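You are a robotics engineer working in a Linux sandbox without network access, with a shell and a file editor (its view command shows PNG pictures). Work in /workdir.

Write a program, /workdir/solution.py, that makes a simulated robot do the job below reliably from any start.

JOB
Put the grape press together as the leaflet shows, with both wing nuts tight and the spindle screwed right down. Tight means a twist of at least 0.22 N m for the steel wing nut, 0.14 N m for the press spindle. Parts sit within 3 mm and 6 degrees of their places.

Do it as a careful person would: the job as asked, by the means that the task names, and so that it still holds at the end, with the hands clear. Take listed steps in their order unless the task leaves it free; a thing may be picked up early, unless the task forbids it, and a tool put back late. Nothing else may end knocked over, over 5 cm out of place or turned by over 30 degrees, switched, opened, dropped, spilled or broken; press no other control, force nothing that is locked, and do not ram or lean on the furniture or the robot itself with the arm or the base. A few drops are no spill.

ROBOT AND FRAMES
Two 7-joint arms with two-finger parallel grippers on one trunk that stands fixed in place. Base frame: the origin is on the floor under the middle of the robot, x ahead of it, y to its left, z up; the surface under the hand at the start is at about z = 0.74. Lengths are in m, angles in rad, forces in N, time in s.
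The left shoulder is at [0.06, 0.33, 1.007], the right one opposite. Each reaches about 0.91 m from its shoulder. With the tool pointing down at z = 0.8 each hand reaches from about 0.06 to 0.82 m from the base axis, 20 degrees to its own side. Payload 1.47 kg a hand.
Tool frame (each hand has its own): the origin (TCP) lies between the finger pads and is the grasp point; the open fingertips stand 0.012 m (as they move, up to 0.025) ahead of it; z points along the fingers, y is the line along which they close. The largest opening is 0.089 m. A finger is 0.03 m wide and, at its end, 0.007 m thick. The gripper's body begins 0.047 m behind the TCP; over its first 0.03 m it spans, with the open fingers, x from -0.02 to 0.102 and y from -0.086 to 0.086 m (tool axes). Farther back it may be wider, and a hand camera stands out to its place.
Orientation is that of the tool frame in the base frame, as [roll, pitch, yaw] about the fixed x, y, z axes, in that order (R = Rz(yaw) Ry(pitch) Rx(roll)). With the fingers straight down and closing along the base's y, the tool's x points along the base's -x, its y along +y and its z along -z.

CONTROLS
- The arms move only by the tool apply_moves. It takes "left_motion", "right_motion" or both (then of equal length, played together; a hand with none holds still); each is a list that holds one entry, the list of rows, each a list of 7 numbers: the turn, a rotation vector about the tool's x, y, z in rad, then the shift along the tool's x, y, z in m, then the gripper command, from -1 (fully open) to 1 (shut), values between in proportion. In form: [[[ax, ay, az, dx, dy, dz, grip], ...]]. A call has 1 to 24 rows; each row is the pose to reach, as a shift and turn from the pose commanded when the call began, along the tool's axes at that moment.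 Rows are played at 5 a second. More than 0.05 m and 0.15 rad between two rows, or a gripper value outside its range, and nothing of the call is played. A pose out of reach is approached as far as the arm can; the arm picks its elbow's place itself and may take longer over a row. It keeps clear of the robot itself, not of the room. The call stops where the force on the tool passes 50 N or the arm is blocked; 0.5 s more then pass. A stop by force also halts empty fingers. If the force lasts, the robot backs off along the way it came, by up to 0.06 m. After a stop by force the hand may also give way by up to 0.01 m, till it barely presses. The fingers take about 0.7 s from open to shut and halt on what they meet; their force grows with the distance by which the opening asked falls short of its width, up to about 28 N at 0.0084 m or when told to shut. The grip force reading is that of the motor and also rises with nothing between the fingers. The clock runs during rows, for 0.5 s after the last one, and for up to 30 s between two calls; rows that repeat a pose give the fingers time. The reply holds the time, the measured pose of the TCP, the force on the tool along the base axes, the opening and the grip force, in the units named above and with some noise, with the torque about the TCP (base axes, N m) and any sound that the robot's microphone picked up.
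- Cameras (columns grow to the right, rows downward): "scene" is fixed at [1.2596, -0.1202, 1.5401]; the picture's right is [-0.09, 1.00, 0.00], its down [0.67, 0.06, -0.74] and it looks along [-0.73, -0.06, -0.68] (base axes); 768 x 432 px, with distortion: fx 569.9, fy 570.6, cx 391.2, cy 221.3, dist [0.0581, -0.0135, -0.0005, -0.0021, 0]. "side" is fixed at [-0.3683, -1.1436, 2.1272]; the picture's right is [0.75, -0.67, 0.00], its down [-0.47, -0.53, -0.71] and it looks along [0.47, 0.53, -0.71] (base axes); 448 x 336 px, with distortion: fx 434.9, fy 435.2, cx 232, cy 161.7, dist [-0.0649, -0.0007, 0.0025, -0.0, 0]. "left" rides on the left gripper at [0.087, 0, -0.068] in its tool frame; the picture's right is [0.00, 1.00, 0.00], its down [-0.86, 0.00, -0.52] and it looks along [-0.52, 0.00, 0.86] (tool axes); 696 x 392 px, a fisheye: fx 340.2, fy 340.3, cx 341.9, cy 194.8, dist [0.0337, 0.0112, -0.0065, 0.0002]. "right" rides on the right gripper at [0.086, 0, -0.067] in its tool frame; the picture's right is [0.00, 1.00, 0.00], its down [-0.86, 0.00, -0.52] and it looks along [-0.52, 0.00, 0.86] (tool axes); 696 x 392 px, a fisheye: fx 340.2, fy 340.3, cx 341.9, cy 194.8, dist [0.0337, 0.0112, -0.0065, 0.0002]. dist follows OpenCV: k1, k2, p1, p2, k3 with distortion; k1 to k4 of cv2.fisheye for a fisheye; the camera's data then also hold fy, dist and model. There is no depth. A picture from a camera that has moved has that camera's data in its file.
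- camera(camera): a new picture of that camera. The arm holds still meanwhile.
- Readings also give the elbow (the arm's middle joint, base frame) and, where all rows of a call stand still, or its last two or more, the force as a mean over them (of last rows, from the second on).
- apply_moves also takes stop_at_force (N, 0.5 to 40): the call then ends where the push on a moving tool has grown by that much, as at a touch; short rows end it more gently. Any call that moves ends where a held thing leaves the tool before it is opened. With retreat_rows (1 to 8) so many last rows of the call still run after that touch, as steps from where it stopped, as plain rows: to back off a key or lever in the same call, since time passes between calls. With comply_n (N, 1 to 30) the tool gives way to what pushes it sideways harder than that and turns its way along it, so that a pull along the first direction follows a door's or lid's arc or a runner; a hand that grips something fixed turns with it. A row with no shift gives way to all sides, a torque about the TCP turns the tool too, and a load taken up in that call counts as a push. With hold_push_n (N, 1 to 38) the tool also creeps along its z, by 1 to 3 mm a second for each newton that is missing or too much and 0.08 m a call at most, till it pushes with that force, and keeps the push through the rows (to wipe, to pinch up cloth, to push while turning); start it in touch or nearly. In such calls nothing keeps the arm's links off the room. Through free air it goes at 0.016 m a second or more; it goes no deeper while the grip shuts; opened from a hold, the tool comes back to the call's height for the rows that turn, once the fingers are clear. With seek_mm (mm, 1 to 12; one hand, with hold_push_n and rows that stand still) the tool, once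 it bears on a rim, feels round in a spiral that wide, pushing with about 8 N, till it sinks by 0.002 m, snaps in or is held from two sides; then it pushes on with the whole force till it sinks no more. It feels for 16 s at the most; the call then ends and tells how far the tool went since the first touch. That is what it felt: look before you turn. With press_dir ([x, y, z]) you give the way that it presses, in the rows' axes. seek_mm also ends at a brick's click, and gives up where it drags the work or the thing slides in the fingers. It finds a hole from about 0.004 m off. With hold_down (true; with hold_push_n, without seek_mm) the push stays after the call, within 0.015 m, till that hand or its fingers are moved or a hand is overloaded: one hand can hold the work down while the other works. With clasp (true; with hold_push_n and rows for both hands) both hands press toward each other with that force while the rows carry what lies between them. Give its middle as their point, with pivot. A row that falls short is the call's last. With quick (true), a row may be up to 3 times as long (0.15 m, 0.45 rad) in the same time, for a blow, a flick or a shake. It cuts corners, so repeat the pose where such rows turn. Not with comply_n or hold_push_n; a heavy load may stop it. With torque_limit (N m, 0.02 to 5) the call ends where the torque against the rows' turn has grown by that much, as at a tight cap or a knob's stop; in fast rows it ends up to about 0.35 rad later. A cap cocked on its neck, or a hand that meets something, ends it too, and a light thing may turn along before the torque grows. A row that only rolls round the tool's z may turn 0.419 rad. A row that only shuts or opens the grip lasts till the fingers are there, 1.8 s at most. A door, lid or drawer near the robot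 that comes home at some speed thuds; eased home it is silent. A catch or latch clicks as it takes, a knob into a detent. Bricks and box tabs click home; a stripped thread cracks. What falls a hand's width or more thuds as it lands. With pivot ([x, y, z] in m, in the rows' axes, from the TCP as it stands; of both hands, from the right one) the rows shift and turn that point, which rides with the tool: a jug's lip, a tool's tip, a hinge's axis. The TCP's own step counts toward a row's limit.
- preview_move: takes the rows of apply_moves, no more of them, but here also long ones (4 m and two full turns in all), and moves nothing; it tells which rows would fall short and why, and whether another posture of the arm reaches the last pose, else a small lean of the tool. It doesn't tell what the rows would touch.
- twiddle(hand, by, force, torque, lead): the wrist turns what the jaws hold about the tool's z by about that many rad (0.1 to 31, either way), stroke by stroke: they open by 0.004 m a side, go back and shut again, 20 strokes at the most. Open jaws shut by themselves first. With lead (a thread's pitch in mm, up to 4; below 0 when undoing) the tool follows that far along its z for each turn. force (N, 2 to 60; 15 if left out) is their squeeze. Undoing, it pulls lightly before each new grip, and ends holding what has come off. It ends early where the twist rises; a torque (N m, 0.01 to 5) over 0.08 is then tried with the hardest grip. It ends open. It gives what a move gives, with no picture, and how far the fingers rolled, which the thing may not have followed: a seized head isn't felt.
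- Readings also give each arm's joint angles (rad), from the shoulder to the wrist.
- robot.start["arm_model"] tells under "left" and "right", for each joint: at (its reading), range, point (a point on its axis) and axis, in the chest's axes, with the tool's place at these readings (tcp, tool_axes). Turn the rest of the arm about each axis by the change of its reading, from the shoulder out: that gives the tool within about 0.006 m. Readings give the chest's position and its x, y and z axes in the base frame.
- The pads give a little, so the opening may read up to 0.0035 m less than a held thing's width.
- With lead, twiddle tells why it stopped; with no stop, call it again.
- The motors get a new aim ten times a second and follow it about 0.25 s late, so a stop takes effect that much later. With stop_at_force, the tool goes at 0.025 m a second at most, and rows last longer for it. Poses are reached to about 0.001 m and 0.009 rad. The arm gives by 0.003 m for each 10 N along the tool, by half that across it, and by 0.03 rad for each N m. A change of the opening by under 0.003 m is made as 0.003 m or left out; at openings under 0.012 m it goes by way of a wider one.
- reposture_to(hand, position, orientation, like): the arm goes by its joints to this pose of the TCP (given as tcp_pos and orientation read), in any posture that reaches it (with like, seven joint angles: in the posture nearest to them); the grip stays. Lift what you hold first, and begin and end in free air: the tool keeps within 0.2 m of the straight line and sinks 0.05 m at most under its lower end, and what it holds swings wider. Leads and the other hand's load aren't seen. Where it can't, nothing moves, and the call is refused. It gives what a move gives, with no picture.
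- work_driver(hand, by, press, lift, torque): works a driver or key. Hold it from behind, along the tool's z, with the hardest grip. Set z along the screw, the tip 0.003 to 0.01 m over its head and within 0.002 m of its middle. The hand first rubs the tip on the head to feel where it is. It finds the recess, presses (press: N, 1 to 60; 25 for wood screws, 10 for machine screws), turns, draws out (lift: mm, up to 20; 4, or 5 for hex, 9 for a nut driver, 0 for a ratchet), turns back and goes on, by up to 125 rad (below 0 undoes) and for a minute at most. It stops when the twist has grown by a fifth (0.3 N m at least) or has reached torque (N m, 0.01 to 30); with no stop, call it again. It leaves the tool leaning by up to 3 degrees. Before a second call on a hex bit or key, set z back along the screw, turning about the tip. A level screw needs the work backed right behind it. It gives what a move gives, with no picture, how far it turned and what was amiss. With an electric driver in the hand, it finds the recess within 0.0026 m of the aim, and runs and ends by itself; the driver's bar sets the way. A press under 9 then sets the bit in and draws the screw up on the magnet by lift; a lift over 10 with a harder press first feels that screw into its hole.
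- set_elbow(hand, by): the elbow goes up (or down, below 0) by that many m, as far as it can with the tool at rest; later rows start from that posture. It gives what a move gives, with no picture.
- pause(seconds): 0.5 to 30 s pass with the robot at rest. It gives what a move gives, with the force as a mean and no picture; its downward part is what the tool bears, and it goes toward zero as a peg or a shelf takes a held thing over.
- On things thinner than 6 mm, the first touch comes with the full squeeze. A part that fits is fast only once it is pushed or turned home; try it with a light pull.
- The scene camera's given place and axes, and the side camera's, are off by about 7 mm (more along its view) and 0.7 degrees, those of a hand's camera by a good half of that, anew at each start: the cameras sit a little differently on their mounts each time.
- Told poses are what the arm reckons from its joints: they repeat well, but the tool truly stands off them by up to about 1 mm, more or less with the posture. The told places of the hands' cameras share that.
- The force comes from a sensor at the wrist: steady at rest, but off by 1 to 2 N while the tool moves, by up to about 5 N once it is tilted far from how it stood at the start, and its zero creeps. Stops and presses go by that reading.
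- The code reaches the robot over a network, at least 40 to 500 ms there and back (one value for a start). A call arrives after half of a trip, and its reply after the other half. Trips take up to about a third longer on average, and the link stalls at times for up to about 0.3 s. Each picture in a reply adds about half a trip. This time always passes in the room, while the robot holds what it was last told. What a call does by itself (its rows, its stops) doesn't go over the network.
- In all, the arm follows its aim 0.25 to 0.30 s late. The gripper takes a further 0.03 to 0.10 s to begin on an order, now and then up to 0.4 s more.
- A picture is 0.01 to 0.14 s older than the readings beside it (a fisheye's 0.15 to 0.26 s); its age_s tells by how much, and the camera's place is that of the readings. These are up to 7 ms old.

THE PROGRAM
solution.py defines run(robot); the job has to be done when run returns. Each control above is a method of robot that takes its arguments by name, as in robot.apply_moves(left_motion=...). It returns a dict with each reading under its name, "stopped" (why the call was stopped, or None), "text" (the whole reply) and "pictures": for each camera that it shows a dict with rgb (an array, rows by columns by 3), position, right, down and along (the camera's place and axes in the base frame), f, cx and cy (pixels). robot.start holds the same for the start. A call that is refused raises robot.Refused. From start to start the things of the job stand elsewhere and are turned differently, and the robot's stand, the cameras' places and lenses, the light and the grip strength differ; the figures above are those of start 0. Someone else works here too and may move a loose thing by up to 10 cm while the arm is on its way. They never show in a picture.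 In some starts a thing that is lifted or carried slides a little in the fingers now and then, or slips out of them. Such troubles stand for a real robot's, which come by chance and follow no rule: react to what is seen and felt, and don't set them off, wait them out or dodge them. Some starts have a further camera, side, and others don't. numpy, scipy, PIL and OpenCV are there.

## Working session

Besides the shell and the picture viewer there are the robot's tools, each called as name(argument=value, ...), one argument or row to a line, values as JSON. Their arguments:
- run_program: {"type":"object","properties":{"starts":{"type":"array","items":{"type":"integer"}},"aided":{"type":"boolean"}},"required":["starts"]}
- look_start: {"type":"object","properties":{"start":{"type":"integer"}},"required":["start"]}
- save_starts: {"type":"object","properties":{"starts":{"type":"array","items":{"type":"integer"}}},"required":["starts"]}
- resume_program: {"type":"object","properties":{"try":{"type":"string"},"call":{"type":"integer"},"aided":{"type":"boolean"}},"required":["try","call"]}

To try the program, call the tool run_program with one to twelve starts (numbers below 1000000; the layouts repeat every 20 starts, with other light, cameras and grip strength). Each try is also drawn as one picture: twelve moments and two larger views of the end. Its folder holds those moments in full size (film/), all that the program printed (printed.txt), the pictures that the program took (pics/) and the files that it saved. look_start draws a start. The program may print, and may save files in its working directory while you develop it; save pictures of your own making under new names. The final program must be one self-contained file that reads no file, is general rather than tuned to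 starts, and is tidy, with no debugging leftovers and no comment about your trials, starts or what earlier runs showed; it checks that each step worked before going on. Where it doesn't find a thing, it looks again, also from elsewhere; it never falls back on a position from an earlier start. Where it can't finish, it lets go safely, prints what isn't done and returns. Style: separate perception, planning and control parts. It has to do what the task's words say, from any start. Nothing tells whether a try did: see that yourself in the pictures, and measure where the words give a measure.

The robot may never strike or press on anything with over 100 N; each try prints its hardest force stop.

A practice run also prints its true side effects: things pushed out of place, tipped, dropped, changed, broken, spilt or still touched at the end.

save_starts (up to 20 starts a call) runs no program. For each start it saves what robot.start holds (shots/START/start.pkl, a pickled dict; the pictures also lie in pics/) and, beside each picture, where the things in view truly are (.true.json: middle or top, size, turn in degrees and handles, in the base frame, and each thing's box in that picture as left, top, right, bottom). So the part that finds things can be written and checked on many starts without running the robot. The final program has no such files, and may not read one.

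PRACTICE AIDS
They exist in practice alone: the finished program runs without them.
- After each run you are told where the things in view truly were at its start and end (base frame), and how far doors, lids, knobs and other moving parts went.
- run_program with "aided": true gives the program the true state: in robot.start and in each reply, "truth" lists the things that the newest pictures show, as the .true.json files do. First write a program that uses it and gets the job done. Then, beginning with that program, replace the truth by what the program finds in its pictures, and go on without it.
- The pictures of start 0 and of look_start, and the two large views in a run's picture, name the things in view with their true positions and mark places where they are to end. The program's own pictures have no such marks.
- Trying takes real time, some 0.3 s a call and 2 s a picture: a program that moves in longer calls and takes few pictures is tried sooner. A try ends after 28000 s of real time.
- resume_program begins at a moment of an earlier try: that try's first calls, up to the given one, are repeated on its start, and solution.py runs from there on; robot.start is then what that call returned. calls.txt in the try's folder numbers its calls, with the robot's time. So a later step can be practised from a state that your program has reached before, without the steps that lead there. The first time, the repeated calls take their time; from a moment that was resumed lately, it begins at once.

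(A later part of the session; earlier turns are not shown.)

```bash
cd /workdir; ls; wc -l src/*; cat build.py; tail -3 /tmp/mem.txt
```

```text
ba.py
build.py
dev.py
devtail.py
drops.py
dry.py
e1.py
e2.py
e3.py
e4.py
e5.py
e6.py
e7.py
e8.py
explore_lib.py
fake.py
fault.py
jt.py
last.sh
lib.py
pics
r6.py
runs
s0.py
shots
skip.py
solution.py
src
start0
stats.py
t1.py
t10.py
t11.py
t12.py
t13.py
t14.py
t15.py
t16.py
t17.py
t18.py
t19.py
t2.py
t20.py
t21.py
t22.py
t23.py
t24.py
t25.py
t26.py
t27.py
t28.py
t29.py
t3.py
t30.py
t31.py
t32.py
t33.py
t34.py
t35.py
t36.py
t37.py
t38.py
t39.py
t4.py
t40.py
t41.py
t42.py
t43.py
t44.py
t45.py
t46.py
t47.py
t48.py
t49.py
t5.py
t50.py
t51.py
t52.py
t53.py
t54.py
t55.py
t56.py
t57.py
t6.py
t7.py
t8.py
t9.py
v
    12 src/p0_head.py
   231 src/p1_geometry.py
   318 src/p2_models.py
   150 src/p3a_views.py
   168 src/p3b_search.py
   100 src/p3c_scene.py
   258 src/p3d_finder.py
    93 src/p4a_kinematics.py
   365 src/p4b_planner.py
    78 src/p5a_arm.py
   294 src/p5b_handling.py
   189 src/p6_job.py
  2256 total
"""build.py: final; build.py dev [run:call] [files...]: dev build"""
import glob,sys,pickle,re
s=''.join(open(f).read() for f in sorted(glob.glob('src/p*.py')))
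args=sys.argv[1:]
if args:
    args.pop(0); s+=open('devtail.py').read()
    if args and ':' in args[0]:
        run,call=args.pop(0).split(':'); f=open(glob.glob(f'runs/{run}*/states.pkl')[0],'rb'); st=[]
        while True:
            try: st.append(pickle.load(f))
            except EOFError: break
        print('states at',[x['call'] for x in st]); x=st[-1] if call=='' else [x for x in st if x['call']==int(call)][-1]
        print('resume at call',x['call']); s+='STATE = %r\n'%x
    s+='\n'+''.join(open(f).read() for f in args)
else:
    s=s.replace('restore(job) if STATE else job.survey()','job.survey()')
    s=''.join(l for l in s.splitlines(True) if not re.match(r'\s*(note\(|(if not troubled: )?snapshot\(|robot = Logged)',l))
open('solution.py','w').write(s); print(len(s.splitlines()),'lines')
22:53:13 Mem: 3984 413 3406 13 392 3571 0.98 0.81 0.60 3/134 10710
22:54:13 Mem: 3984 412 3412 13 387 3572 1.00 0.85 0.63 2/134 10716
22:55:13 Mem: 3984 358 3472 13 381 3626 0.66 0.79 0.62 2/124 10729
```

```bash
cd /workdir; cat src/p0_head.py src/p1_geometry.py src/p2_models.py
```

```text
"""Assembles the grape press in the leaflet's order: plate, staves, hoop, collars, yoke, wing nuts, spindle.

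The file has five parts: geometry, models of the things, perception, planning and control; the job's steps come last.
"""
import itertools
import math

import cv2
import numpy as np
from scipy.optimize import least_squares
from scipy.spatial import cKDTree
from scipy.spatial.transform import Rotation


# ======================================================================================================================
# Geometry: poses and simple solids
# ======================================================================================================================

X, Y, Z = np.eye(3)
CORNERS = np.array(list(itertools.product((0, 1), repeat=3)))


def turned(vector):
    return Rotation.from_rotvec(vector).as_matrix()


def rotation_vector(matrix):
    return Rotation.from_matrix(matrix[:3, :3]).as_rotvec()


def pose(position=(0, 0, 0), rotation=None):
    result = np.eye(4)
    result[:3, 3] = position
    if rotation is not None:
        result[:3, :3] = rotation
    return result


def shift(x=0.0, y=0.0, z=0.0):
    return pose((x, y, z))


def turn(axis, angle):
    return pose(rotation=turned(axis * angle))


def inverse(frame):
    return pose(-frame[:3, 3] @ frame[:3, :3], frame[:3, :3].T)


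def carry(frame, points):
    return np.asarray(points, float) @ frame[:3, :3].T + frame[:3, 3]


def yaw_of(frame):
    return math.atan2(frame[1, 0], frame[0, 0])


def wrap(angle, period=2 * math.pi):
    return (angle + period / 2) % period - period / 2


def unit(vectors):
    return vectors / (np.linalg.norm(vectors, axis=-1, keepdims=True) + 1e-12)


def apart(first, second):
    """Level distance between two poses."""
    return float(np.linalg.norm(first[:2, 3] - second[:2, 3]))


def between(start, end, stride=0.04, twist=0.13):
    """Poses along the straight way from start (left out) to end."""
    offset, rotation = end[:3, 3] - start[:3, 3], rotation_vector(inverse(start) @ end)
    count = max(1, math.ceil(max(np.linalg.norm(offset) / stride, np.linalg.norm(rotation) / twist)))
    return [pose(start[:3, 3] + offset * share, start[:3, :3] @ turned(rotation * share))
            for share in np.arange(1, count + 1) / count]


def few(items, count):
    """So many of the items, evenly picked."""
    return items[np.linspace(0, len(items) - 1, count).round().astype(int)]


def spaced(start, end, step):
    """Points spread along a line, and its direction at each."""
    count = max(1, round(float(np.linalg.norm(end - start)) / step))
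    share = (np.arange(count)[:, None] + 0.5) / count
    return start + share * (end - start), np.tile(unit(end - start), (count, 1))


class Solid:
    """A convex outline drawn out along z from low to high, perhaps with a bore, placed by a frame.

    lines names the edges that show in pictures: t(op), b(ottom), s(ide), and the bore's top h(ole) and f(oot).
    """

    def __init__(self, low, high, frame, lines):
        self.low, self.high, self.lines = low, high, lines
        self.frame = np.eye(4) if frame is None else frame
        self.back = inverse(self.frame)

    def placed(self, frame, lines=None):
        other = object.__new__(type(self))
        other.__dict__.update(self.__dict__)
        Solid.__init__(other, self.low, self.high, frame @ self.frame, self.lines if lines is None else lines)
        return other

    def distance(self, points):
        """Signed distance of points from the surface."""
        local = carry(self.back, points)
        side = self.level_distance(local[..., :2])
        end = np.maximum(self.low - local[..., 2], local[..., 2] - self.high)
        return np.hypot(np.maximum(side, 0), np.maximum(end, 0)) + np.minimum(np.maximum(side, end), 0)

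    def hides(self, points, eye):
        """Which of the points the solid hides from the eye."""
        start = carry(self.back, points)
        way = carry(self.back, eye) - start
        way[np.abs(way) < 1e-9] = 1e-9
        ends = (np.array([self.low, self.high]) - start[:, 2:]) / way[:, 2:]
        enter, leave = self.level_span(start[:, :2], way[:, :2], False)
        enter = np.maximum(np.maximum(enter, ends.min(1)), 0)
        leave = np.minimum(np.minimum(leave, ends.max(1)), 1)
        hidden = leave > enter
        if self.bore:
            bore_enter, bore_leave = self.level_span(start[:, :2], way[:, :2], True)
            hidden &= (bore_enter > enter) | (bore_leave < leave)
        return hidden

    def skin(self, step):
        """Points spread over the side and both ends."""
        rim = self.rim(False, step)[0]
        if isinstance(self, Prism):
            rim = np.r_[rim, self.corners]
        middle = rim.mean(0)
        inner = self.rim(True, step)[0] if self.bore else middle[None]
        across = float(np.linalg.norm(rim - inner[0], axis=1).min())
        share = np.linalg.norm(inner - middle, axis=1).mean() / np.linalg.norm(rim - middle, axis=1).mean()
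        face = np.concatenate([middle + (rim - middle) * scale for scale in np.linspace(share, 1, 2 + int(across / step / 1.5))])
        heights = np.linspace(self.low, self.high, 2 + int((self.high - self.low) / step))
        return carry(self.frame, np.concatenate([rim + Z * height for height in heights[1:-1]]
                                                + [face + Z * self.low, face + Z * self.high]))

    def edges(self, eye, step):
        """Points on the edges that face the eye, their directions, and a way from each into the solid."""
        eye = carry(self.back, eye)
        found = [(np.zeros((0, 3)),) * 3]
        for letter, inner, height, up in (("t", False, self.high, 1), ("b", False, self.low, -1),
                                          ("h", True, self.high, 1), ("f", True, self.low, -1)):
            if letter in self.lines and (self.bore or not inner):
                points, along = self.rim(inner, step)
                points = points + Z * height
                outward = np.cross(along, Z) * (-1 if inner else 1)
                seen = (np.sum((eye - points) * outward, 1) > 0) | ((eye[2] - height) * up > 0)
                found.append((points[seen], along[seen], -outward[seen] - Z * up))
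        if "s" in self.lines:
            for foot, inward in self.uprights(eye):
                points, along = spaced(foot + Z * self.low, foot + Z * self.high, step)
                found.append((points, along, np.tile(inward, (len(points), 1))))
        points, along, inward = (np.concatenate(part) for part in zip(*found))
        return carry(self.frame, points), along @ self.back[:3, :3], inward @ self.back[:3, :3]


class Cylinder(Solid):
    def __init__(self, radius, low, high, frame=None, bore=0.0, lines="tbsh"):
        super().__init__(low, high, frame, lines)
        self.radius, self.bore = radius, bore

    def level_distance(self, points):
        radius = np.linalg.norm(points, axis=-1)
        return np.maximum(radius - self.radius, self.bore - radius) if self.bore else radius - self.radius

    def level_span(self, start, way, inner):
        square, mixed = np.sum(way * way, 1), np.sum(start * way, 1)
        root = mixed ** 2 - square * (np.sum(start * start, 1) - (self.bore if inner else self.radius) ** 2)
        half = np.where(root > 0, np.sqrt(np.abs(root)) / square, -1e9)
        return -mixed / square - half, -mixed / square + half

    def rim(self, inner, step):
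        radius = self.bore if inner else self.radius
        angles = np.linspace(0, 2 * math.pi, max(12, round(2 * math.pi * radius / step)), endpoint=False)
        outward = np.stack([np.cos(angles), np.sin(angles), 0 * angles], 1)
        return outward * radius, np.cross(Z, outward)

    def uprights(self, eye):
        distance = math.hypot(eye[0], eye[1])
        if distance <= self.radius:
            return []
        angles = math.atan2(eye[1], eye[0]) + np.array([1, -1]) * math.acos(self.radius / distance)
        return [(way * self.radius, -way) for way in np.stack([np.cos(angles), np.sin(angles), [0, 0]], 1)]


class Prism(Solid):
    """Its corners run anticlockwise; a bore is the same outline, scaled by that factor."""

    def __init__(self, corners, low, high, frame=None, bore=0.0, lines="tbsh"):
        super().__init__(low, high, frame, lines)
        self.corners, self.bore = np.c_[np.array(corners, float), np.zeros(len(corners))], bore
        self.normals = unit(np.cross(np.roll(self.corners, -1, 0) - self.corners, Z))[:, :2]
        self.offsets = np.sum(self.normals * self.corners[:, :2], 1)
        self.radius = float(np.linalg.norm(self.corners, axis=1).max())

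    def level_distance(self, points):
        along = points @ self.normals.T
        outer = (along - self.offsets).max(-1)
        return np.maximum(outer, -(along - self.offsets * self.bore).max(-1)) if self.bore else outer

    def level_span(self, start, way, inner):
        rate = way @ self.normals.T
        rate[np.abs(rate) < 1e-12] = 1e-12
        meets = (self.offsets * (self.bore if inner else 1) - start @ self.normals.T) / rate
        return np.where(rate < 0, meets, -1e9).max(1), np.where(rate > 0, meets, 1e9).min(1)

    def rim(self, inner, step):
        corners = self.corners * (self.bore if inner else 1)
        sides = [spaced(a, b, step) for a, b in zip(corners, np.roll(corners, -1, 0))]
        return tuple(np.concatenate(part) for part in zip(*sides))

    def uprights(self, eye):
        facing = self.normals @ eye[:2] > self.offsets
        inward = -unit(np.c_[self.normals + np.roll(self.normals, 1, 0), np.zeros(len(facing))])
        return [(self.corners[i], inward[i]) for i in np.flatnonzero(facing | np.roll(facing, 1))]


def box(xs, ys, zs, frame=None, lines="tbs"):
    (x0, x1), (y0, y1) = (sorted(span) if np.ndim(span) else (-span, span) for span in (xs, ys))
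    return Prism([(x0, y0), (x1, y0), (x1, y1), (x0, y1)], zs[0], zs[1], frame, lines=lines)


def placed(solids, frame, lines=None):
    return [solid.placed(frame, lines) for solid in solids]


def visible_edges(solids, eye, step, screens=()):
    """Points and directions of the solids' edges that neither the solids nor the screens hide from the eye."""
    parts = [solid.edges(eye, step) for solid in solids]
    owner = np.concatenate([np.full(len(part[0]), index) for index, part in enumerate(parts)])
    points, along, inward = (np.concatenate(part) for part in zip(*parts))
    probes, seen = points + 0.0002 * inward, np.ones(len(points), bool)
    for index, solid in enumerate(itertools.chain(solids, screens)):
        seen &= ~solid.hides(probes, eye) | (owner == index)
    return points[seen], along[seen], inward[seen]


# ======================================================================================================================
# Models: the hand, and the things of the job (in metres; each thing stands on z = 0 of its own frame)
# ======================================================================================================================

TABLE = 0.74
UPRIGHT = np.eye(4)
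GREY, WARM, RED = range(3)
FULL_OPENING = 0.0888
GAP = 0.0045                # between a pad and a thing, while the hand comes and goes

POST_Y = 0.106
POST_TIP = 0.1725
POST_SHOULDER = 0.11
POCKET_RADIUS = 0.058
POCKET_MOUTH = 0.0487
BASE_FLOOR = 0.03
STAVE_HEIGHT = 0.085
HOOP_SKIRT = 0.013
COLLAR_HEIGHT = 0.03
YOKE_HEIGHT = 0.016
HUB_HEIGHT = 0.022
SLOTS = [shift(x, y, 0.014) for x in (-0.048, 0, 0.048) for y in (-0.03, 0.03)]


def fingertip(opening):
    """How far the fingertips stand ahead of the TCP: the fingers swing on links."""
    return -0.03 + math.sqrt(0.055 ** 2 - (opening / 2 - 0.0089) ** 2)


def hand_boxes(opening, tip):
    """The hand as boxes in the tool's frame, each as its lowest and its highest corner."""
    half = opening / 2
    finger = np.array([((-0.015, half, tip - 0.04), (0.015, half + 0.007, tip)),
                       ((-0.012, half, tip - 0.04), (0.012, half + 0.013, tip - 0.01)),
                       ((-0.018, half, -0.06), (0.018, half + 0.021, tip - 0.035)),
                       ((-0.012, half, -0.08), (0.012, half + 0.047, tip - 0.062))])
    body = np.array([((-0.02, -0.052, -0.07), (0.02, 0.052, -0.047)),
                     ((-0.039, -0.052, -0.16), (0.039, 0.052, -0.07)),
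                     ((-0.054, -0.018, -0.125), (0, 0.018, -0.083)),
                     ((0.03, -0.016, -0.135), (0.09, 0.016, -0.09)),
                     ((0.074, -0.016, -0.105), (0.112, 0.016, -0.06)),
                     ((-0.046, -0.046, -0.29), (0.046, 0.046, -0.16))])
    return np.concatenate([finger, np.sort(finger * (1, -1, 1), 1), body])


def finger_screens(opening):
    """What the fingers hide from the hand's own camera, with a margin."""
    boxes = hand_boxes(opening, fingertip(opening))[:9] + np.array([[-0.001], [0.001]])
    return [box(*corners.T) for corners in boxes]


class Grip:
    """A way to hold a thing: the tool's pose in the thing's frame.

    The pads close along closing on the point, which lies bite behind the fingertips and aside from their middle.
    The fingers point along toward, swung by lean about the closing line, away from the camera's side.
    cant is how the thing is to be tipped when this grip stands it on the table, to keep the pads off the top.
    The fingers hold it if they halt at least or wider.
    """

    def __init__(self, point, closing, toward, width, bite, lean=0.0, aside=0.0, cost=0.0, cant=None, gap=GAP):
        axes = np.c_[np.cross(closing, toward), closing, toward] @ turned(-Y * lean)
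        self.tool = pose(point, axes) @ shift(-aside, 0, bite - fingertip(width))
        self.width, self.cost, self.opening = width, cost, width + 2 * gap
        self.cant = np.eye(4) if cant is None else cant
        self.least = max(width - 0.003, 0.4 * width)
        self.boxes = hand_boxes(self.opening, fingertip(width))


class Kind:
    """A sort of thing: its solids and hue, the turns that leave it alike, its grips, and the ways it rests on a table.

    A thing that rolls is gripped alike however it has rolled. The highlights on a shiny one pass for edges.
    """

    def __init__(self, name, solids, hue, symmetry=1, grips=(), rests=(UPRIGHT,), step=0.004, reversible=False, rolls=False, shiny=False):
        self.name, self.solids, self.hue, self.step, self.reversible = name, solids, hue, step, reversible
        self.symmetry, self.grips, self.rests, self.rolls, self.shiny = symmetry, list(grips), list(rests), rolls, shiny
        points = np.concatenate([solid.skin(step) for solid in solids])
        self.skin = points[np.unique(np.round(points / (0.7 * step)), axis=0, return_index=True)[1]]
        self.bounds = np.array([points.min(0), points.max(0)])
        self.middle = self.bounds.mean(0)
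        self.radius = float(np.linalg.norm(points - self.middle, axis=1).max())
        self.girth = float(np.linalg.norm((points - self.middle)[:, :2], axis=1).max())
        self.turns = [turn(Z, 2 * math.pi * index / symmetry) for index in range(symmetry)]
        if reversible:
            self.turns += [like @ pose(2 * self.middle) @ turn(X, math.pi) for like in self.turns]
        self.core = few(self.skin + 0.002 * unit(self.middle - self.skin), 30)
        self.sketches = {}

    def sketch(self, eye):
        """Some points on the edges that show from about this eye, and their directions."""
        key = tuple(np.round(5 * unit(eye - self.middle)))
        if key not in self.sketches:
            points, along, _ = visible_edges(self.solids, self.middle + 0.3 * unit(np.array(key)), self.step * 0.75)
            self.sketches[key] = few(points, 40 + int(400 * self.radius)), few(along, 40 + int(400 * self.radius))
        return self.sketches[key]

    def sides(self, frame):
        """The turns that bring each like side of a thing in this pose to the hand. They take the roll out of one that lies."""
        x, y, z = frame[2, :3]
        if not self.rolls or abs(z) > 0.7:
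            return self.turns
        return [turn(Z, math.atan2(y, x) - math.pi / 2) @ like for like in self.turns if abs(like[0, 0]) > 0.999]

    def ups(self):
        """The thing's own directions that point up when it rests on a table without being overturned."""
        return np.array([(rest @ like)[2, :3] for rest in self.rests for like in self.turns if rest[2, 2] > -0.1])

    def distance(self, first, second):
        """How far the thing's farthest corner is apart in two poses."""
        corners = self.bounds[CORNERS, np.arange(3)]
        return min(np.linalg.norm(carry(first, corners) - carry(second @ like, corners), axis=1).max() for like in self.turns)

    def resting_turns(self, step, rests=None):
        """Rotations, about so many radians apart, in which the thing rests on a table."""
        spans = [(rest, 2 * math.pi / (self.symmetry if rest[2, 2] > 0.9 else 1 + self.reversible)) for rest in rests or self.rests]
        return [turned(Z * yaw) @ rest[:3, :3] for rest, span in spans
                for yaw in np.linspace(0, span, math.ceil(span / step - 1e-6), endpoint=False)]

    def all_turns(self, arc):
        """Rotations that leave no point of the thing farther than about arc from the next one."""
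        step, span = min(arc / self.radius, 0.5), 2 * math.pi / self.symmetry
        spins = np.linspace(0, span, math.ceil(span / max(min(arc / self.girth, 0.5), 0.27)), endpoint=False)
        return [turned(Z * yaw) @ turned(X * tilt) @ turned(Z * spin)
                for tilt in np.arange(0, math.pi / (1 + self.reversible) + step / 2, step)
                for yaw in np.linspace(0, 2 * math.pi, 1 + int(2 * math.pi * abs(math.sin(tilt)) / step), endpoint=False) for spin in spins]


def lying(height, dip=0.0):
    return shift(z=height) @ turn(X, math.pi / 2 + dip)


def twelve_sides(apothem):
    angles = np.arange(12) * math.pi / 6
    return np.c_[np.cos(angles), np.sin(angles)] * apothem / math.cos(math.pi / 12)


def base_solids():
    """The base's x points away from the spout."""
    solids = [Prism(twelve_sides(outer), BASE_FLOOR, POCKET_MOUTH, bore=inner / outer, lines="th")
              for inner, outer in ((0.0485, 0.0515), (0.0645, 0.0675))]
    wedge = [(0.0545, -0.001), (0.0645, -0.0037), (0.0645, 0.0037), (0.0545, 0.001)]
    solids += [Prism(wedge, BASE_FLOOR, POCKET_MOUTH, turn(Z, index * math.pi / 6), lines="t") for index in range(12)]
    solids += [Cylinder(0.094, BASE_FLOOR, 0.0425, bore=0.0896, lines="thf"), Cylinder(0.094, 0.014, BASE_FLOOR, lines="b"),
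               Cylinder(0.08, 0, 0.014, lines=""), box((-0.118, -0.09), 0.011, (0.02, 0.036), lines="t")]
    for side in (1, -1):
        solids += [box(0.014, (side * 0.09, side * 0.12), (0.014, 0.031), lines="t"),
                   Cylinder(0.0078, 0.031, POST_SHOULDER, shift(y=side * POST_Y), lines="ts"),
                   Cylinder(0.0036, POST_SHOULDER, POST_TIP, shift(y=side * POST_Y), lines="ts")]
    return solids


def rack_solids():
    """A board with two rows of slots, between rails and blocks."""
    solids = [box(0.075, 0.05, (0, 0.012))]
    for side in (1, -1):
        solids += [box(0.066, (side * y - 0.0024, side * y + 0.0024), (0.012, 0.034), lines="tb") for y in (0.0204, 0.0396)]
        solids += [box(xs, (side * 0.0228, side * 0.0372), (0.012, 0.034), lines="t")
                   for xs in ((-0.066, -0.062), (-0.034, -0.014), (0.014, 0.034), (0.062, 0.066))]
    return solids


def yoke_solids():
    solids = [Cylinder(0.0175, 0, HUB_HEIGHT, bore=0.0065)]
    for side in (1, -1):
        solids += [box((side * 0.013, side * 0.098), 0.011, (0, YOKE_HEIGHT), lines="tb"),
                   Cylinder(0.014, 0, YOKE_HEIGHT, shift(side * POST_Y), bore=0.005)]
    return solids


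def nut_solids():
    wing = np.array([(8, 2), (21.5, 9.1), (24.4, 14.8), (23.9, 22.6), (18.1, 25.7), (11.1, 21.3), (7.4, 12.6)]) / 1000
    return [Cylinder(0.009, 0, 0.0125, bore=0.0049)] + [
        Prism(wing, -0.002, 0.002, turn(Z, angle) @ turn(X, math.pi / 2), lines="tb") for angle in (0, math.pi)]


def leaflet_solids():
    """A slanted sheet on a card, with its panels' frames, and rings that stand for its drawings."""
    slant = shift(z=0.004) @ turn(Y, -1.05)
    solids = [Prism([(0.004, 0), (0.18, 0), (0.145, 0.245)], -0.19, 0.19, turn(X, math.pi / 2), lines=""),
              box((0, 0.19), 0.21, (0, 0.003), lines=""), box((0, 0.3), 0.21, (-0.003, 0), slant, "t"),
              box((0.091, 0.18), 0.2, (0.0005, 0.0006), slant, "t")]
    drawings = [*itertools.product((0.125, 0.207), (0.148, 0.048, -0.052, -0.152)), (0.04, 0.15), (0.042, 0.022), (0.045, -0.128)]
    return solids + [Cylinder(0.022, 0.0005, 0.0006, slant @ shift(*spot), bore=0.012, lines="th") for spot in drawings]


def from_above(point, closing, width, bite, leans, cost=0.0):
    return [Grip(point, closing, -Z, width, bite, lean, cost=cost + 2 * abs(lean)) for lean in leans]


def from_side(point, width, bite, leans=(0.0,), closing=X, cost=0.0):
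    """Grips from above on a lying thing."""
    return [Grip(point, side * closing, np.cross(closing, Z), width, bite, lean, 0.02 * lean, cost + 2 * abs(lean))
            for lean in leans for side in (1, -1)]


def for_raising(point, width, bite, aside, closing=X, edge=0.0, tip=0.0):
    """Slanted grips on a lying thing, by a corner of the pads. They stand it up, tipped about an edge of its foot if need be."""
    cant = shift(y=-edge) @ turn(X, tip) @ shift(y=edge)
    return [Grip(point, side * closing, np.cross(closing, Z), width, bite, -side * 0.8, side * aside, 1 - 0.5 * side, cant) for side in (1, -1)]


def on_neck(height, depth, lean, cost, tilt=0.0):
    """Grips on the lying spindle's neck. The pads reach lowest at that height along it, so deep under its axis.

    lean swings the fingers toward its tip, tilt turns them about it.
    """
    closing, toward = turned(Z * tilt) @ X, turned(Z * tilt) @ -Y
    return [Grip(Z * height + toward * depth, side * closing, toward, 0.02, 0.0, -side * lean, -side * np.sign(lean) * 0.015, cost - 0.5 * side * lean)
            for side in (1, -1)]


LEANS = (0.0, -0.2, 0.2, -0.4, 0.4, -0.6)

BASE = Kind("base", base_solids(), RED)
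LEAFLET = Kind("leaflet", leaflet_solids(), GREY, step=0.012)
STAND = Kind("stand", [box(0.03, 0.03, (0, 0.01)), Cylinder(0.016, 0.01, 0.075, bore=0.008, lines="tsh")], WARM, 4)
RACK = Kind("rack", rack_solids(), WARM, 2, step=0.005)

STAVE_GRIPS = from_above((0, 0, 0.079), Y, 0.01, 0.007, LEANS) + from_above((0, 0, 0.079), X, 0.024, 0.007, LEANS, 2.0)
STAVE = Kind("stave", [box(0.012, 0.005, (0, STAVE_HEIGHT))], WARM, 2,
             STAVE_GRIPS + for_raising((0, 0, 0.07), 0.024, 0.002, -0.0125) + for_raising((0, 0, 0.07), 0.01, 0.006, -0.009, Y)
             + from_side((0, 0, 0.0425), 0.024, 0.0035, cost=1.0) + from_side((0, 0, 0.068), 0.024, 0.0035, cost=1.5)
             + from_side((0, 0, 0.0425), 0.01, 0.005, closing=Y, cost=1.0),
             [UPRIGHT, lying(0.005), lying(0.012) @ turn(Z, math.pi / 2)], reversible=True)
FULL_RACK = Kind("rack of staves", RACK.solids + [solid for slot in SLOTS for solid in placed(STAVE.solids, slot)], WARM, 2)

PLATE_GRIPS = from_above((0, 0, 0.054), Y, 0.023, 0.012, LEANS)
PLATE = Kind("plate", [Cylinder(0.047, 0, 0.012), Cylinder(0.0215, 0.012, 0.016, lines="t"),
                       Cylinder(0.0115, 0.016, 0.066, lines="ts")], WARM, 24, PLATE_GRIPS,
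             [UPRIGHT, lying(0.0459, 0.58)], rolls=True)

HOOP_GRIPS = from_above((0, 0.0625, 0.01), Y, 0.016, 0.0075, (0.0,))
HOOP = Kind("hoop", [Cylinder(0.0705, HOOP_SKIRT, 0.016, bore=0.0558, lines="thf"),
                     Cylinder(0.0705, 0, HOOP_SKIRT, bore=0.067, lines="bs")], GREY, 24, HOOP_GRIPS)

COLLAR_GRIPS = from_above((0, 0, 0.02), Y, 0.022, 0.008, LEANS)
COLLAR = Kind("collar", [Cylinder(0.011, 0, COLLAR_HEIGHT, bore=0.005)], WARM, 24,
              COLLAR_GRIPS + for_raising((0, 0, 0.0235), 0.022, 0.006, -0.009, edge=0.011, tip=0.16)
              + from_side((0, 0, 0.015), 0.022, 0.005, LEANS[:5], cost=1.0),
              [UPRIGHT, lying(0.011)], reversible=True, rolls=True)

YOKE_GRIPS = [Grip((0, 0, 0.011), Y, -Z, 0.035, 0.007), Grip((0, 0, 0.013), Y, -Z, 0.035, 0.006, cost=1.0, gap=0.0025)]
YOKE = Kind("yoke", yoke_solids(), RED, 2, YOKE_GRIPS)

WING_GRIP = Grip((0, 0, 0.021), Y, -Z, 0.004, 0.003)
NUT = Kind("wing nut", nut_solids(), GREY, 2,
           [WING_GRIP] + from_above((0, 0, 0.018), X, 0.049, 0.004, (0.0, -0.3, 0.3), 1.0)
           + for_raising((0, 0, 0.017), 0.049, 0.0055, -0.0098, edge=0.009, tip=0.3)
           + from_side((0, 0, 0.017), 0.049, 0.0045, (0.0, -0.25, 0.25, -0.49, 0.49))
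           + [Grip((0, 0, 0.012), side * Z, -Y, 0.023, 0.0055, lean, cost=1.5) for side in (1, -1) for lean in (0.0, -0.15, 0.15)],
           [UPRIGHT, lying(0.009), lying(0.0138, 0.49)] + [lying(0.009) @ turn(Z, roll) for roll in (-0.29, 0.29)], 0.003)

HANDLE_GRIP = Grip((0, 0, 0.092), Y, -Z, 0.014, 0.005)
SPINDLE_GRIPS = on_neck(0.061, 0.0085, 0.85, 1.0)
SPINDLE = Kind("spindle", [Cylinder(0.0042, 0, 0.058, lines="bs"), Cylinder(0.01, 0.058, 0.084, lines="bs"),
                           box(0.026, 0.007, (0.084, 0.097))], GREY, 2,
               SPINDLE_GRIPS + on_neck(0.064, 0.0075, 0.0, 0.0) + on_neck(0.071, 0.0085, 0.35, 0.7) + on_neck(0.051, 0.0085, -0.35, 0.7)
               + on_neck(0.063, 0.0085, -0.85, 2.5) + on_neck(0.064, 0.0045, 0.0, 1.5, 0.2) + on_neck(0.064, 0.0045, 0.0, 1.5, -0.2),
               [lying(0.01)], rolls=True, shiny=True)

FINGERTIPS = Grip((0, 0, 0), Y, -Z, 0.0, 0.0, gap=0.0)


class Thread:
    """How a thing is screwed: by which grip, how far the fingers open to pass it, its pitch, its way down, its last twist."""

    def __init__(self, grip, opening, pitch, travel, twist):
        self.grip, self.opening, self.pitch, self.travel, self.twist = grip, opening, pitch, travel, twist


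class Seat:
    """A place in the press, as a pose in the base's frame, and how a thing is put there.

    The thing is brought to drop over its place. On the way it is looked at from rise higher, and may catch up to mouth higher;
    the opening is then felt for within seek_mm. On a thread, height is how far it has yet to go down, and started tells
    that the thread has taken it.
    """

    def __init__(self, kind, place, grips, rise, mouth, drop=0.0, thread=None, seek_mm=2):
        self.kind, self.place, self.grips, self.rise, self.mouth, self.drop = kind, place, grips, rise, mouth, drop
        self.thread, self.seek_mm = thread, seek_mm
        self.thing, self.height, self.started, self.tight, self.done = None, 0.0, False, False, False

    def holds(self, offset, higher=0.0):
        """Whether a thing with this pose in the place's frame sits in the seat, or at most so much higher."""
        for like in self.kind.turns:
            frame = offset @ like
            x, y, z = carry(frame, self.kind.middle) - self.kind.middle
            if (math.hypot(x, y) < 0.003 and (-0.006 if self.thread else -0.004) < z < 0.004 + higher and frame[2, 2] > math.cos(0.1)
                    and (self.thread or abs(yaw_of(frame)) < 0.14)):
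                return True
        return False

    def reckon(self, seen):
        """Sets height by the one that is seen. A thing not yet turned stands on the thread's start, or has slid right past it."""
        if not self.started:
            self.started = seen > self.thread.travel / 2
            seen = self.thread.travel * self.started
        self.height = float(np.clip(seen, 0, self.thread.travel))


def leaflet_steps():
    """The seats of each step; those of one step may be filled in any order. The first six pockets lie away from the spout."""
    pockets = [Seat(STAVE, turn(Z, angle) @ shift(POCKET_RADIUS, 0, BASE_FLOOR) @ turn(Z, math.pi / 2), STAVE_GRIPS, 0.1, 0.019)
               for angle in np.radians(np.arange(-75, 285, 30))]
    posts = [shift(y=side * POST_Y) for side in (1, -1)]
    yoke = POST_SHOULDER + COLLAR_HEIGHT
    stud, hub = Thread(WING_GRIP, 0.06, 0.00125, 0.008, 0.33), Thread(HANDLE_GRIP, 0.064, 0.0025, 0.011, 0.2)
    return [[Seat(PLATE, shift(z=BASE_FLOOR), PLATE_GRIPS, 0.04, 0.019)], pockets[:6], pockets[6:],
            [Seat(HOOP, shift(z=BASE_FLOOR + STAVE_HEIGHT - HOOP_SKIRT), HOOP_GRIPS, 0.03, 0.006, 0.011)],
            [Seat(COLLAR, post @ shift(z=POST_SHOULDER), COLLAR_GRIPS, 0.078, POST_TIP - POST_SHOULDER) for post in posts],
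            [Seat(YOKE, shift(z=yoke) @ turn(Z, math.pi / 2), YOKE_GRIPS, 0.048, POST_TIP - yoke)],
            [Seat(NUT, post @ shift(z=yoke + YOKE_HEIGHT), [WING_GRIP], 0.028, 0.0085, stud.travel, stud) for post in posts],
            [Seat(SPINDLE, shift(z=yoke + HUB_HEIGHT - 0.058), SPINDLE_GRIPS, 0.054, 0.044, 0.018, hub, 4)]]
```

```bash
cd /workdir; cat src/p3a_views.py src/p3b_search.py
```

```text
# ======================================================================================================================
# Perception: pictures, and the fitting of models to their edges
# ======================================================================================================================

class Mount:
    """How a hand camera truly sits, against its told place: a shift and a turn in the camera's axes."""

    def __init__(self):
        self.error = np.zeros(6)
        self.doubt = np.array([0.005, 0.005, 0.008, 0.008, 0.008, 0.008])


def told_place(picture):
    left, _, right = np.linalg.svd(np.array([picture["right"], picture["down"], picture["along"]], float).T)
    return pose(picture["position"], left @ right)


class View:
    """A hand camera's picture, with the tool's pose and the solids of the hand that stand in its way."""

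    def __init__(self, picture, mount, tool, screens):
        self.mount, self.tool, self.screens = mount, tool, screens
        self.rgb = np.asarray(picture["rgb"], np.uint8)
        self.told = told_place(picture)
        self.focal = np.array([picture["f"], picture["fy"]], float)
        self.middle = np.array([picture["cx"], picture["cy"]], float)
        self.lens = np.r_[1.0, picture["dist"]][::-1]
        self.size = np.array(self.rgb.shape[1::-1])
        self.tone = cv2.GaussianBlur(np.log(self.rgb.astype(np.float32) + 12), (0, 0), 0.6)

    @property
    def frame(self):
        return self.told @ pose(self.mount.error[:3], turned(self.mount.error[3:]))

    @property
    def eye(self):
        return self.frame[:3, 3]

    def project(self, points):
        local = carry(inverse(self.frame), points)
        radius = np.hypot(local[..., 0], local[..., 1]) + 1e-12
        angle = np.minimum(np.arctan2(radius, local[..., 2]), 1.4)
        return local[..., :2] * (angle * np.polyval(self.lens, angle ** 2) / radius)[..., None] * self.focal + self.middle

    def rays(self, pixels):
        flat = (np.asarray(pixels, float) - self.middle) / self.focal
        radius = angle = np.linalg.norm(flat, axis=-1, keepdims=True) + 1e-12
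        for _ in range(8):
            angle = radius / np.polyval(self.lens, angle ** 2)
        return np.concatenate([flat * np.sin(angle) / radius, np.cos(angle)], -1) @ self.frame[:3, :3].T

    def inside(self, pixels, margin=4):
        return (np.all((pixels > margin) & (pixels < self.size - 1 - margin), -1)
                & (np.linalg.norm(pixels - self.middle, axis=-1) < 375))

    @staticmethod
    def read(image, pixels):
        pixels = np.asarray(pixels, np.float32)
        return cv2.remap(image, pixels[..., 0], pixels[..., 1], cv2.INTER_LINEAR, borderMode=cv2.BORDER_REPLICATE)

    def find_edges(self, pixels, normals, reach):
        """Along each normal, the offset in pixels of the likeliest edge within reach, and its contrast."""
        steps = np.arange(-reach - 1.5, reach + 1.6, 0.5)
        tangents = normals[:, ::-1] * (1, -1)
        line = pixels[:, None] + steps[None, :, None] * normals[:, None]
        profile = sum(self.read(self.tone, line + side * tangents[:, None]) for side in (-1.2, 0, 1.2)) / 3
        change = profile[:, 4:] - profile[:, :-4]
        bright = change.mean(-1)
        contrast = np.sqrt(bright ** 2 + 3 * np.sum((change - bright[..., None]) ** 2, -1))
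        steps, before, here, after = steps[3:-3], contrast[:, :-2], contrast[:, 1:-1], contrast[:, 2:]
        merit = np.where((here > before) & (here >= after), here / (here + 0.15), 0) * np.exp(-(steps / reach) ** 2)
        best = np.arange(len(pixels)), merit.argmax(1)
        fraction = (before[best] - after[best]) / np.minimum(before[best] - 2 * here[best] + after[best], -1e-6) / 2
        return steps[best[1]] + 0.5 * np.clip(fraction, -0.5, 0.5), np.where(merit[best] > 0, here[best], 0)


class Body:
    """A model and its pose. doubt tells how far it may shift along, and turn about, its own axes.

    The pose of a body that is in_hand is given in the tool's frame.
    """

    def __init__(self, solids, frame, doubt, in_hand=False, screens=(), step=0.002):
        self.solids, self.frame, self.in_hand, self.screens, self.step = solids, frame, in_hand, screens, step
        self.doubt = np.maximum(np.array(doubt, float), 1e-7)
        self.support, self.count = 0.0, 0

    def outline(self, view):
        """The edge points, in the body's frame, that the view should show, and their directions."""
        frame = self.seen_frame(view)
        screens = placed(list(self.screens) + view.screens, inverse(frame))
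        points, along, _ = visible_edges(self.solids, carry(inverse(frame), view.eye), self.step, screens)
        keep = view.inside(view.project(carry(frame, points)))
        return points[keep], along[keep]

    def seen_frame(self, view):
        return view.tool @ self.frame if self.in_hand else self.frame


def edge_terms(body, view, outline, reach):
    """For a body's outline in a view: the misses in pixels, their weights, and their slopes by body and by mount."""
    frame, camera = body.seen_frame(view), view.frame
    points = carry(frame, outline[0])
    pixels = view.project(points)
    slopes = np.stack([view.project(points + 1e-5 * axis) - pixels for axis in (X, Y, Z)], -1) / 1e-5
    normals = unit(np.einsum("nij,nj->ni", slopes, outline[1] @ frame[:3, :3].T))[:, ::-1] * (1, -1)
    misses, contrast = view.find_edges(pixels, normals, reach)
    weights = np.clip((contrast - 0.02) / 0.1, 0, 1) * np.maximum(1 - (misses / (reach + 0.5)) ** 2, 0) ** 2
    pull = np.einsum("ni,nij->nj", normals, slopes)
    by_body, by_mount = (np.c_[pull @ f[:3, :3], np.cross(points - f[:3, 3], pull) @ f[:3, :3]] for f in (frame, camera))
    return misses, weights, by_body, -by_mount


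def fit(sightings, reaches=(4, 3, 2, 1.5, 1), mounts=()):
    """Moves the bodies, and the mounts that are given, till the models' edges lie on those in the pictures.

    sightings is a list of (body, view). Afterwards each body's support is the share of its outline that was found.
    """
    bodies = list(dict.fromkeys(body for body, _ in sightings))
    slots = {entry: 6 * index + np.arange(6) for index, entry in enumerate([*bodies, *mounts])}
    stiffness = np.concatenate([entry.doubt for entry in slots]) ** -2.0
    moved = np.concatenate([np.zeros(6 * len(bodies))] + [mount.error for mount in mounts])
    outlines = []
    for stage, reach in enumerate(reaches):
        if stage % 2 == 0:
            outlines = [(body, view, body.outline(view)) for body, view in sightings]
            outlines = [entry for entry in outlines if len(entry[2][0])]
        for _ in range(3):
            matrix, vector = np.diag(stiffness), -stiffness * moved
            for body in bodies:
                body.support, body.count = 0.0, 0
            for body, view, outline in outlines:
                misses, weights, slopes, by_mount = edge_terms(body, view, outline, reach)
                body.support += float(np.sum(weights > 0.15))
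                body.count += len(weights)
                where = slots[body]
                if view.mount in slots:
                    slopes, where = np.c_[slopes, by_mount], np.r_[where, slots[view.mount]]
                matrix[np.ix_(where, where)] += slopes.T @ (slopes * weights[:, None])
                vector[where] += slopes.T @ (weights * misses)
            step = np.linalg.solve(matrix, vector)
            moved += step
            for body in bodies:
                body.frame = body.frame @ pose(step[slots[body]][:3], turned(step[slots[body]][3:]))
            for mount in mounts:
                mount.error = moved[slots[mount]]
    for body in bodies:
        body.support /= max(body.count, 1)


# ======================================================================================================================
# Perception: searching the pictures for a thing
# ======================================================================================================================

BINS = 8                    # edges are sorted by their direction
UNKNOWN = 0.3               # what a point counts for that a picture cannot tell about


def disc(radius):
    return cv2.getStructuringElement(cv2.MORPH_ELLIPSE, (2 * radius + 1,) * 2)


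def direction_bins(view, points, along):
    pixels = view.project(np.stack([points, points + 1e-4 * along]))
    way = pixels[1] - pixels[0]
    return pixels[0], np.round(np.arctan2(way[:, 1], way[:, 0]) * BINS / math.pi).astype(int) % BINS


def thin_edges(tone):
    """For each pixel, the strength of the edge that runs through it, and that edge's direction."""
    bright = tone.mean(-1, keepdims=True)
    layers = np.concatenate([bright, 1.7 * (tone - bright)], -1)
    dx, dy = (cv2.Sobel(layers, cv2.CV_32F, *order, scale=0.25) for order in ((1, 0), (0, 1)))
    xx, yy, xy = (np.sum(a * b, -1) for a, b in ((dx, dx), (dy, dy), (dx, dy)))
    contrast, across = np.sqrt((xx + yy + np.hypot(xx - yy, 2 * xy)) / 2), np.arctan2(2 * xy, xx - yy) / 2
    grid = np.moveaxis(np.indices(contrast.shape)[::-1], 0, -1)
    step = np.stack([np.cos(across), np.sin(across)], -1)
    ridge = (contrast >= View.read(contrast, grid + step)) & (contrast >= View.read(contrast, grid - step))
    noise = 2 * np.percentile(contrast, 30)
    return ridge * np.clip((contrast - noise) / (contrast + 0.06), 0, 1), across + math.pi / 2


class Clues:
    """What a view shows beyond the known things: edges by direction, hues, and how far it sees freely."""

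    def __init__(self, view, things=()):
        self.view, self.spreads = view, {}
        self.depth = np.full(view.size[::-1], 9.0, np.float32)
        self.cover(np.concatenate([solid.skin(0.003) for solid in view.screens]), 0.003)
        self.depth[~view.inside(np.moveaxis(np.indices(self.depth.shape)[::-1], 0, -1))] = 0
        strength, direction = thin_edges(view.tone)
        self.edges = np.array([100 * strength * np.maximum(np.cos(2 * (direction - index * math.pi / BINS)), 0)
                               for index in range(BINS)], np.uint8)
        red, green, blue = np.moveaxis(cv2.GaussianBlur(view.tone, (0, 0), 1), -1, 0)
        ruddy = np.clip((red - 1.5 * green + 0.5 * blue - 0.2) / 0.2, 0, 1)
        tinted = np.clip((red - blue - 0.3) / 0.25, 0, 1)
        self.hues = (100 * np.array([1 - tinted, tinted * (1 - ruddy), tinted * ruddy])).astype(np.uint8)
        self.explain(things)

    def explain(self, things):
        """Takes note of what the things hide, and of the edges that are theirs."""
        view = self.view
        things = [thing for thing in things if view.inside(view.project(carry(thing.frame, few(thing.kind.skin, 40)))).any()]
        for thing in things:
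            self.cover(carry(thing.frame, thing.kind.skin), thing.kind.step)
        explained = np.zeros_like(self.edges)
        for thing in things:
            points, along, _ = visible_edges(placed(thing.kind.solids, thing.frame), view.eye, 0.002)
            pixels, bins = direction_bins(view, points, along)
            seen = self.sees(points, pixels, 0.012)
            explained[(bins[seen], *pixels[seen].round().astype(int).T[::-1])] = 1
        for index in range(BINS) if things else ():
            known = cv2.dilate(explained[[index - 1, index, (index + 1) % BINS]].max(0), disc(2)) > 0
            self.edges[index][known] = np.minimum(self.edges[index][known], int(100 * UNKNOWN))
            self.spreads = {}

    def cover(self, points, step):
        """Enters a surface, given by points so far apart, into the depth map."""
        pixels, depth = self.view.project(points), np.linalg.norm(points - self.view.eye, axis=1)
        inside = self.view.inside(pixels, 0)
        if inside.any():
            layer = np.full_like(self.depth, 9.0)
            np.minimum.at(layer, tuple(pixels[inside].round().astype(int).T[::-1]), depth[inside])
            radius = math.ceil(0.6 * step * self.view.focal[0] / np.median(depth[inside]))
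            self.depth = np.minimum(self.depth, cv2.erode(layer, np.ones((2 * radius + 1,) * 2, np.uint8)))

    def indices(self, pixels):
        pixels = np.clip(pixels.round().astype(np.int32), 0, self.view.size - 1)
        return pixels[..., 1] * self.view.size[0] + pixels[..., 0]

    def sees(self, points, pixels, slack=0.006):
        return np.linalg.norm(points - self.view.eye, axis=-1) < self.depth.ravel()[self.indices(pixels)] + slack

    def layers(self, radius):
        """For each pixel, in percent: the edges spread by so many pixels, the hues, and that it is seen."""
        if radius not in self.spreads:
            self.spreads = dict(list(self.spreads.items())[-1:])
            edges = [cv2.blur(cv2.dilate(layer, disc(radius)), (radius // 2 * 2 + 1,) * 2) for layer in self.edges]
            self.spreads[radius] = np.stack([*edges, *self.hues, np.full_like(edges[0], 100)], -1).reshape(-1, BINS + 4)
        return self.spreads[radius]

    def sample(self, points, radius):
        pixels = self.view.project(points)
        values = self.layers(radius)[self.indices(pixels)]
        values[~self.sees(points, pixels)] = [100 * UNKNOWN] * (BINS + 3) + [0]
        return values

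    def rate(self, kind, frame):
        """How much of the thing shows, and how well the edges and the hues there bear the pose out."""
        points, along, _ = visible_edges(placed(kind.solids, frame), self.view.eye, 0.5 * kind.step)
        pixels, bins = direction_bins(self.view, points, along)
        seen = self.sees(points, pixels)
        if seen.sum() <= 0.3 * len(seen):
            return 0.0, 0.0, 0.0
        distance = np.linalg.norm(points.mean(0) - self.view.eye)
        edges = self.layers(2 if distance < 0.2 else 1)[self.indices(pixels[seen]), bins[seen]]
        core = carry(frame, kind.core)
        pixels = self.view.project(core)
        hues = self.hues[kind.hue].ravel()[self.indices(pixels[self.sees(core, pixels)])]
        return seen.mean() / distance ** 2, edges.mean() / 100, hues.sum() / max(100 * len(hues), 1)

    def worth(self, points):
        """How well the view shows these points."""
        return float(np.mean(self.sees(points, self.view.project(points)) / np.linalg.norm(points - self.view.eye, axis=1) ** 2))


def best_clues(clues, points, count):
    ranked = sorted(((entry.worth(points), index) for index, entry in enumerate(clues)), reverse=True)[:count]
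    return [clues[index] for worth, index in ranked if worth > 0.25 * ranked[0][0]]


def resting(kind, rotation):
    """The pose, so turned, in which the thing's middle is over the origin and its lowest point on the table."""
    middle = rotation @ kind.middle
    return pose((-middle[0], -middle[1], TABLE - (kind.skin @ rotation[2]).min()), rotation)


def lowest_point(kind, frame):
    """How high over the table the thing's lowest point is."""
    return float(carry(frame, kind.skin)[:, 2].min()) - TABLE


def match(kind, clues, centre, half, cell, rotations, rises=(0.0, 0.0)):
    """For each rotation, the best pose within half of centre and between the rises over the table, with its score."""
    frames = [shift(*centre[:2], rises[0]) @ resting(kind, rotation) for rotation in rotations]
    span = np.concatenate([carry(frame, kind.bounds[CORNERS, np.arange(3)]) for frame in frames])
    steps = np.array([round(half / cell)] * 2 + [0])
    window = 2 * steps + 1 + (0, 0, round((rises[1] - rises[0]) / cell))
    low = span.min(0) - cell
    shape = np.ceil((span.max(0) - low) / cell).astype(int) + 1 + window
    grid = np.moveaxis(np.indices(shape[::-1], np.int16)[::-1], 0, -1)
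    slabs = np.array_split(grid, min(1 + grid.size // 150000, len(grid)))
    volumes = []
    for entry in clues:
        radius = max(1, round(0.75 * cell * entry.view.focal[0] / np.linalg.norm(span.mean(0) - entry.view.eye)))
        volume = np.concatenate([entry.sample(low + cell * (slab - steps), radius) for slab in slabs])
        volume = np.ascontiguousarray(np.moveaxis(volume, -1, 0))
        volumes.append(np.lib.stride_tricks.sliding_window_view(volume, tuple(window[::-1]), (1, 2, 3)))

    def mean(volume, channels, points):
        cells = np.round((points - low) / cell).astype(int)
        return volume[(channels, *cells.T[::-1])].sum(0, np.uint16) / np.float32(100 * len(points))

    found = []
    for frame in frames:
        score, seen, back, core = 0, 0, inverse(frame), carry(frame, kind.core)
        for entry, volume in zip(clues, volumes):
            points, along = kind.sketch(carry(back, entry.view.eye))
            points = carry(frame, points)
            score = score + 0.7 * mean(volume, direction_bins(entry.view, points, along @ frame[:3, :3].T)[1], points)
            score = score + 0.3 * mean(volume, BINS + kind.hue, core) - UNKNOWN
            seen = seen + mean(volume, BINS + 3, core[::3])
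        score = UNKNOWN + score / (seen + 0.6)
        best = np.unravel_index(score.argmax(), score.shape)
        found.append((float(score[best]), pose(cell * (best[::-1] - steps)) @ frame))
    return found
```

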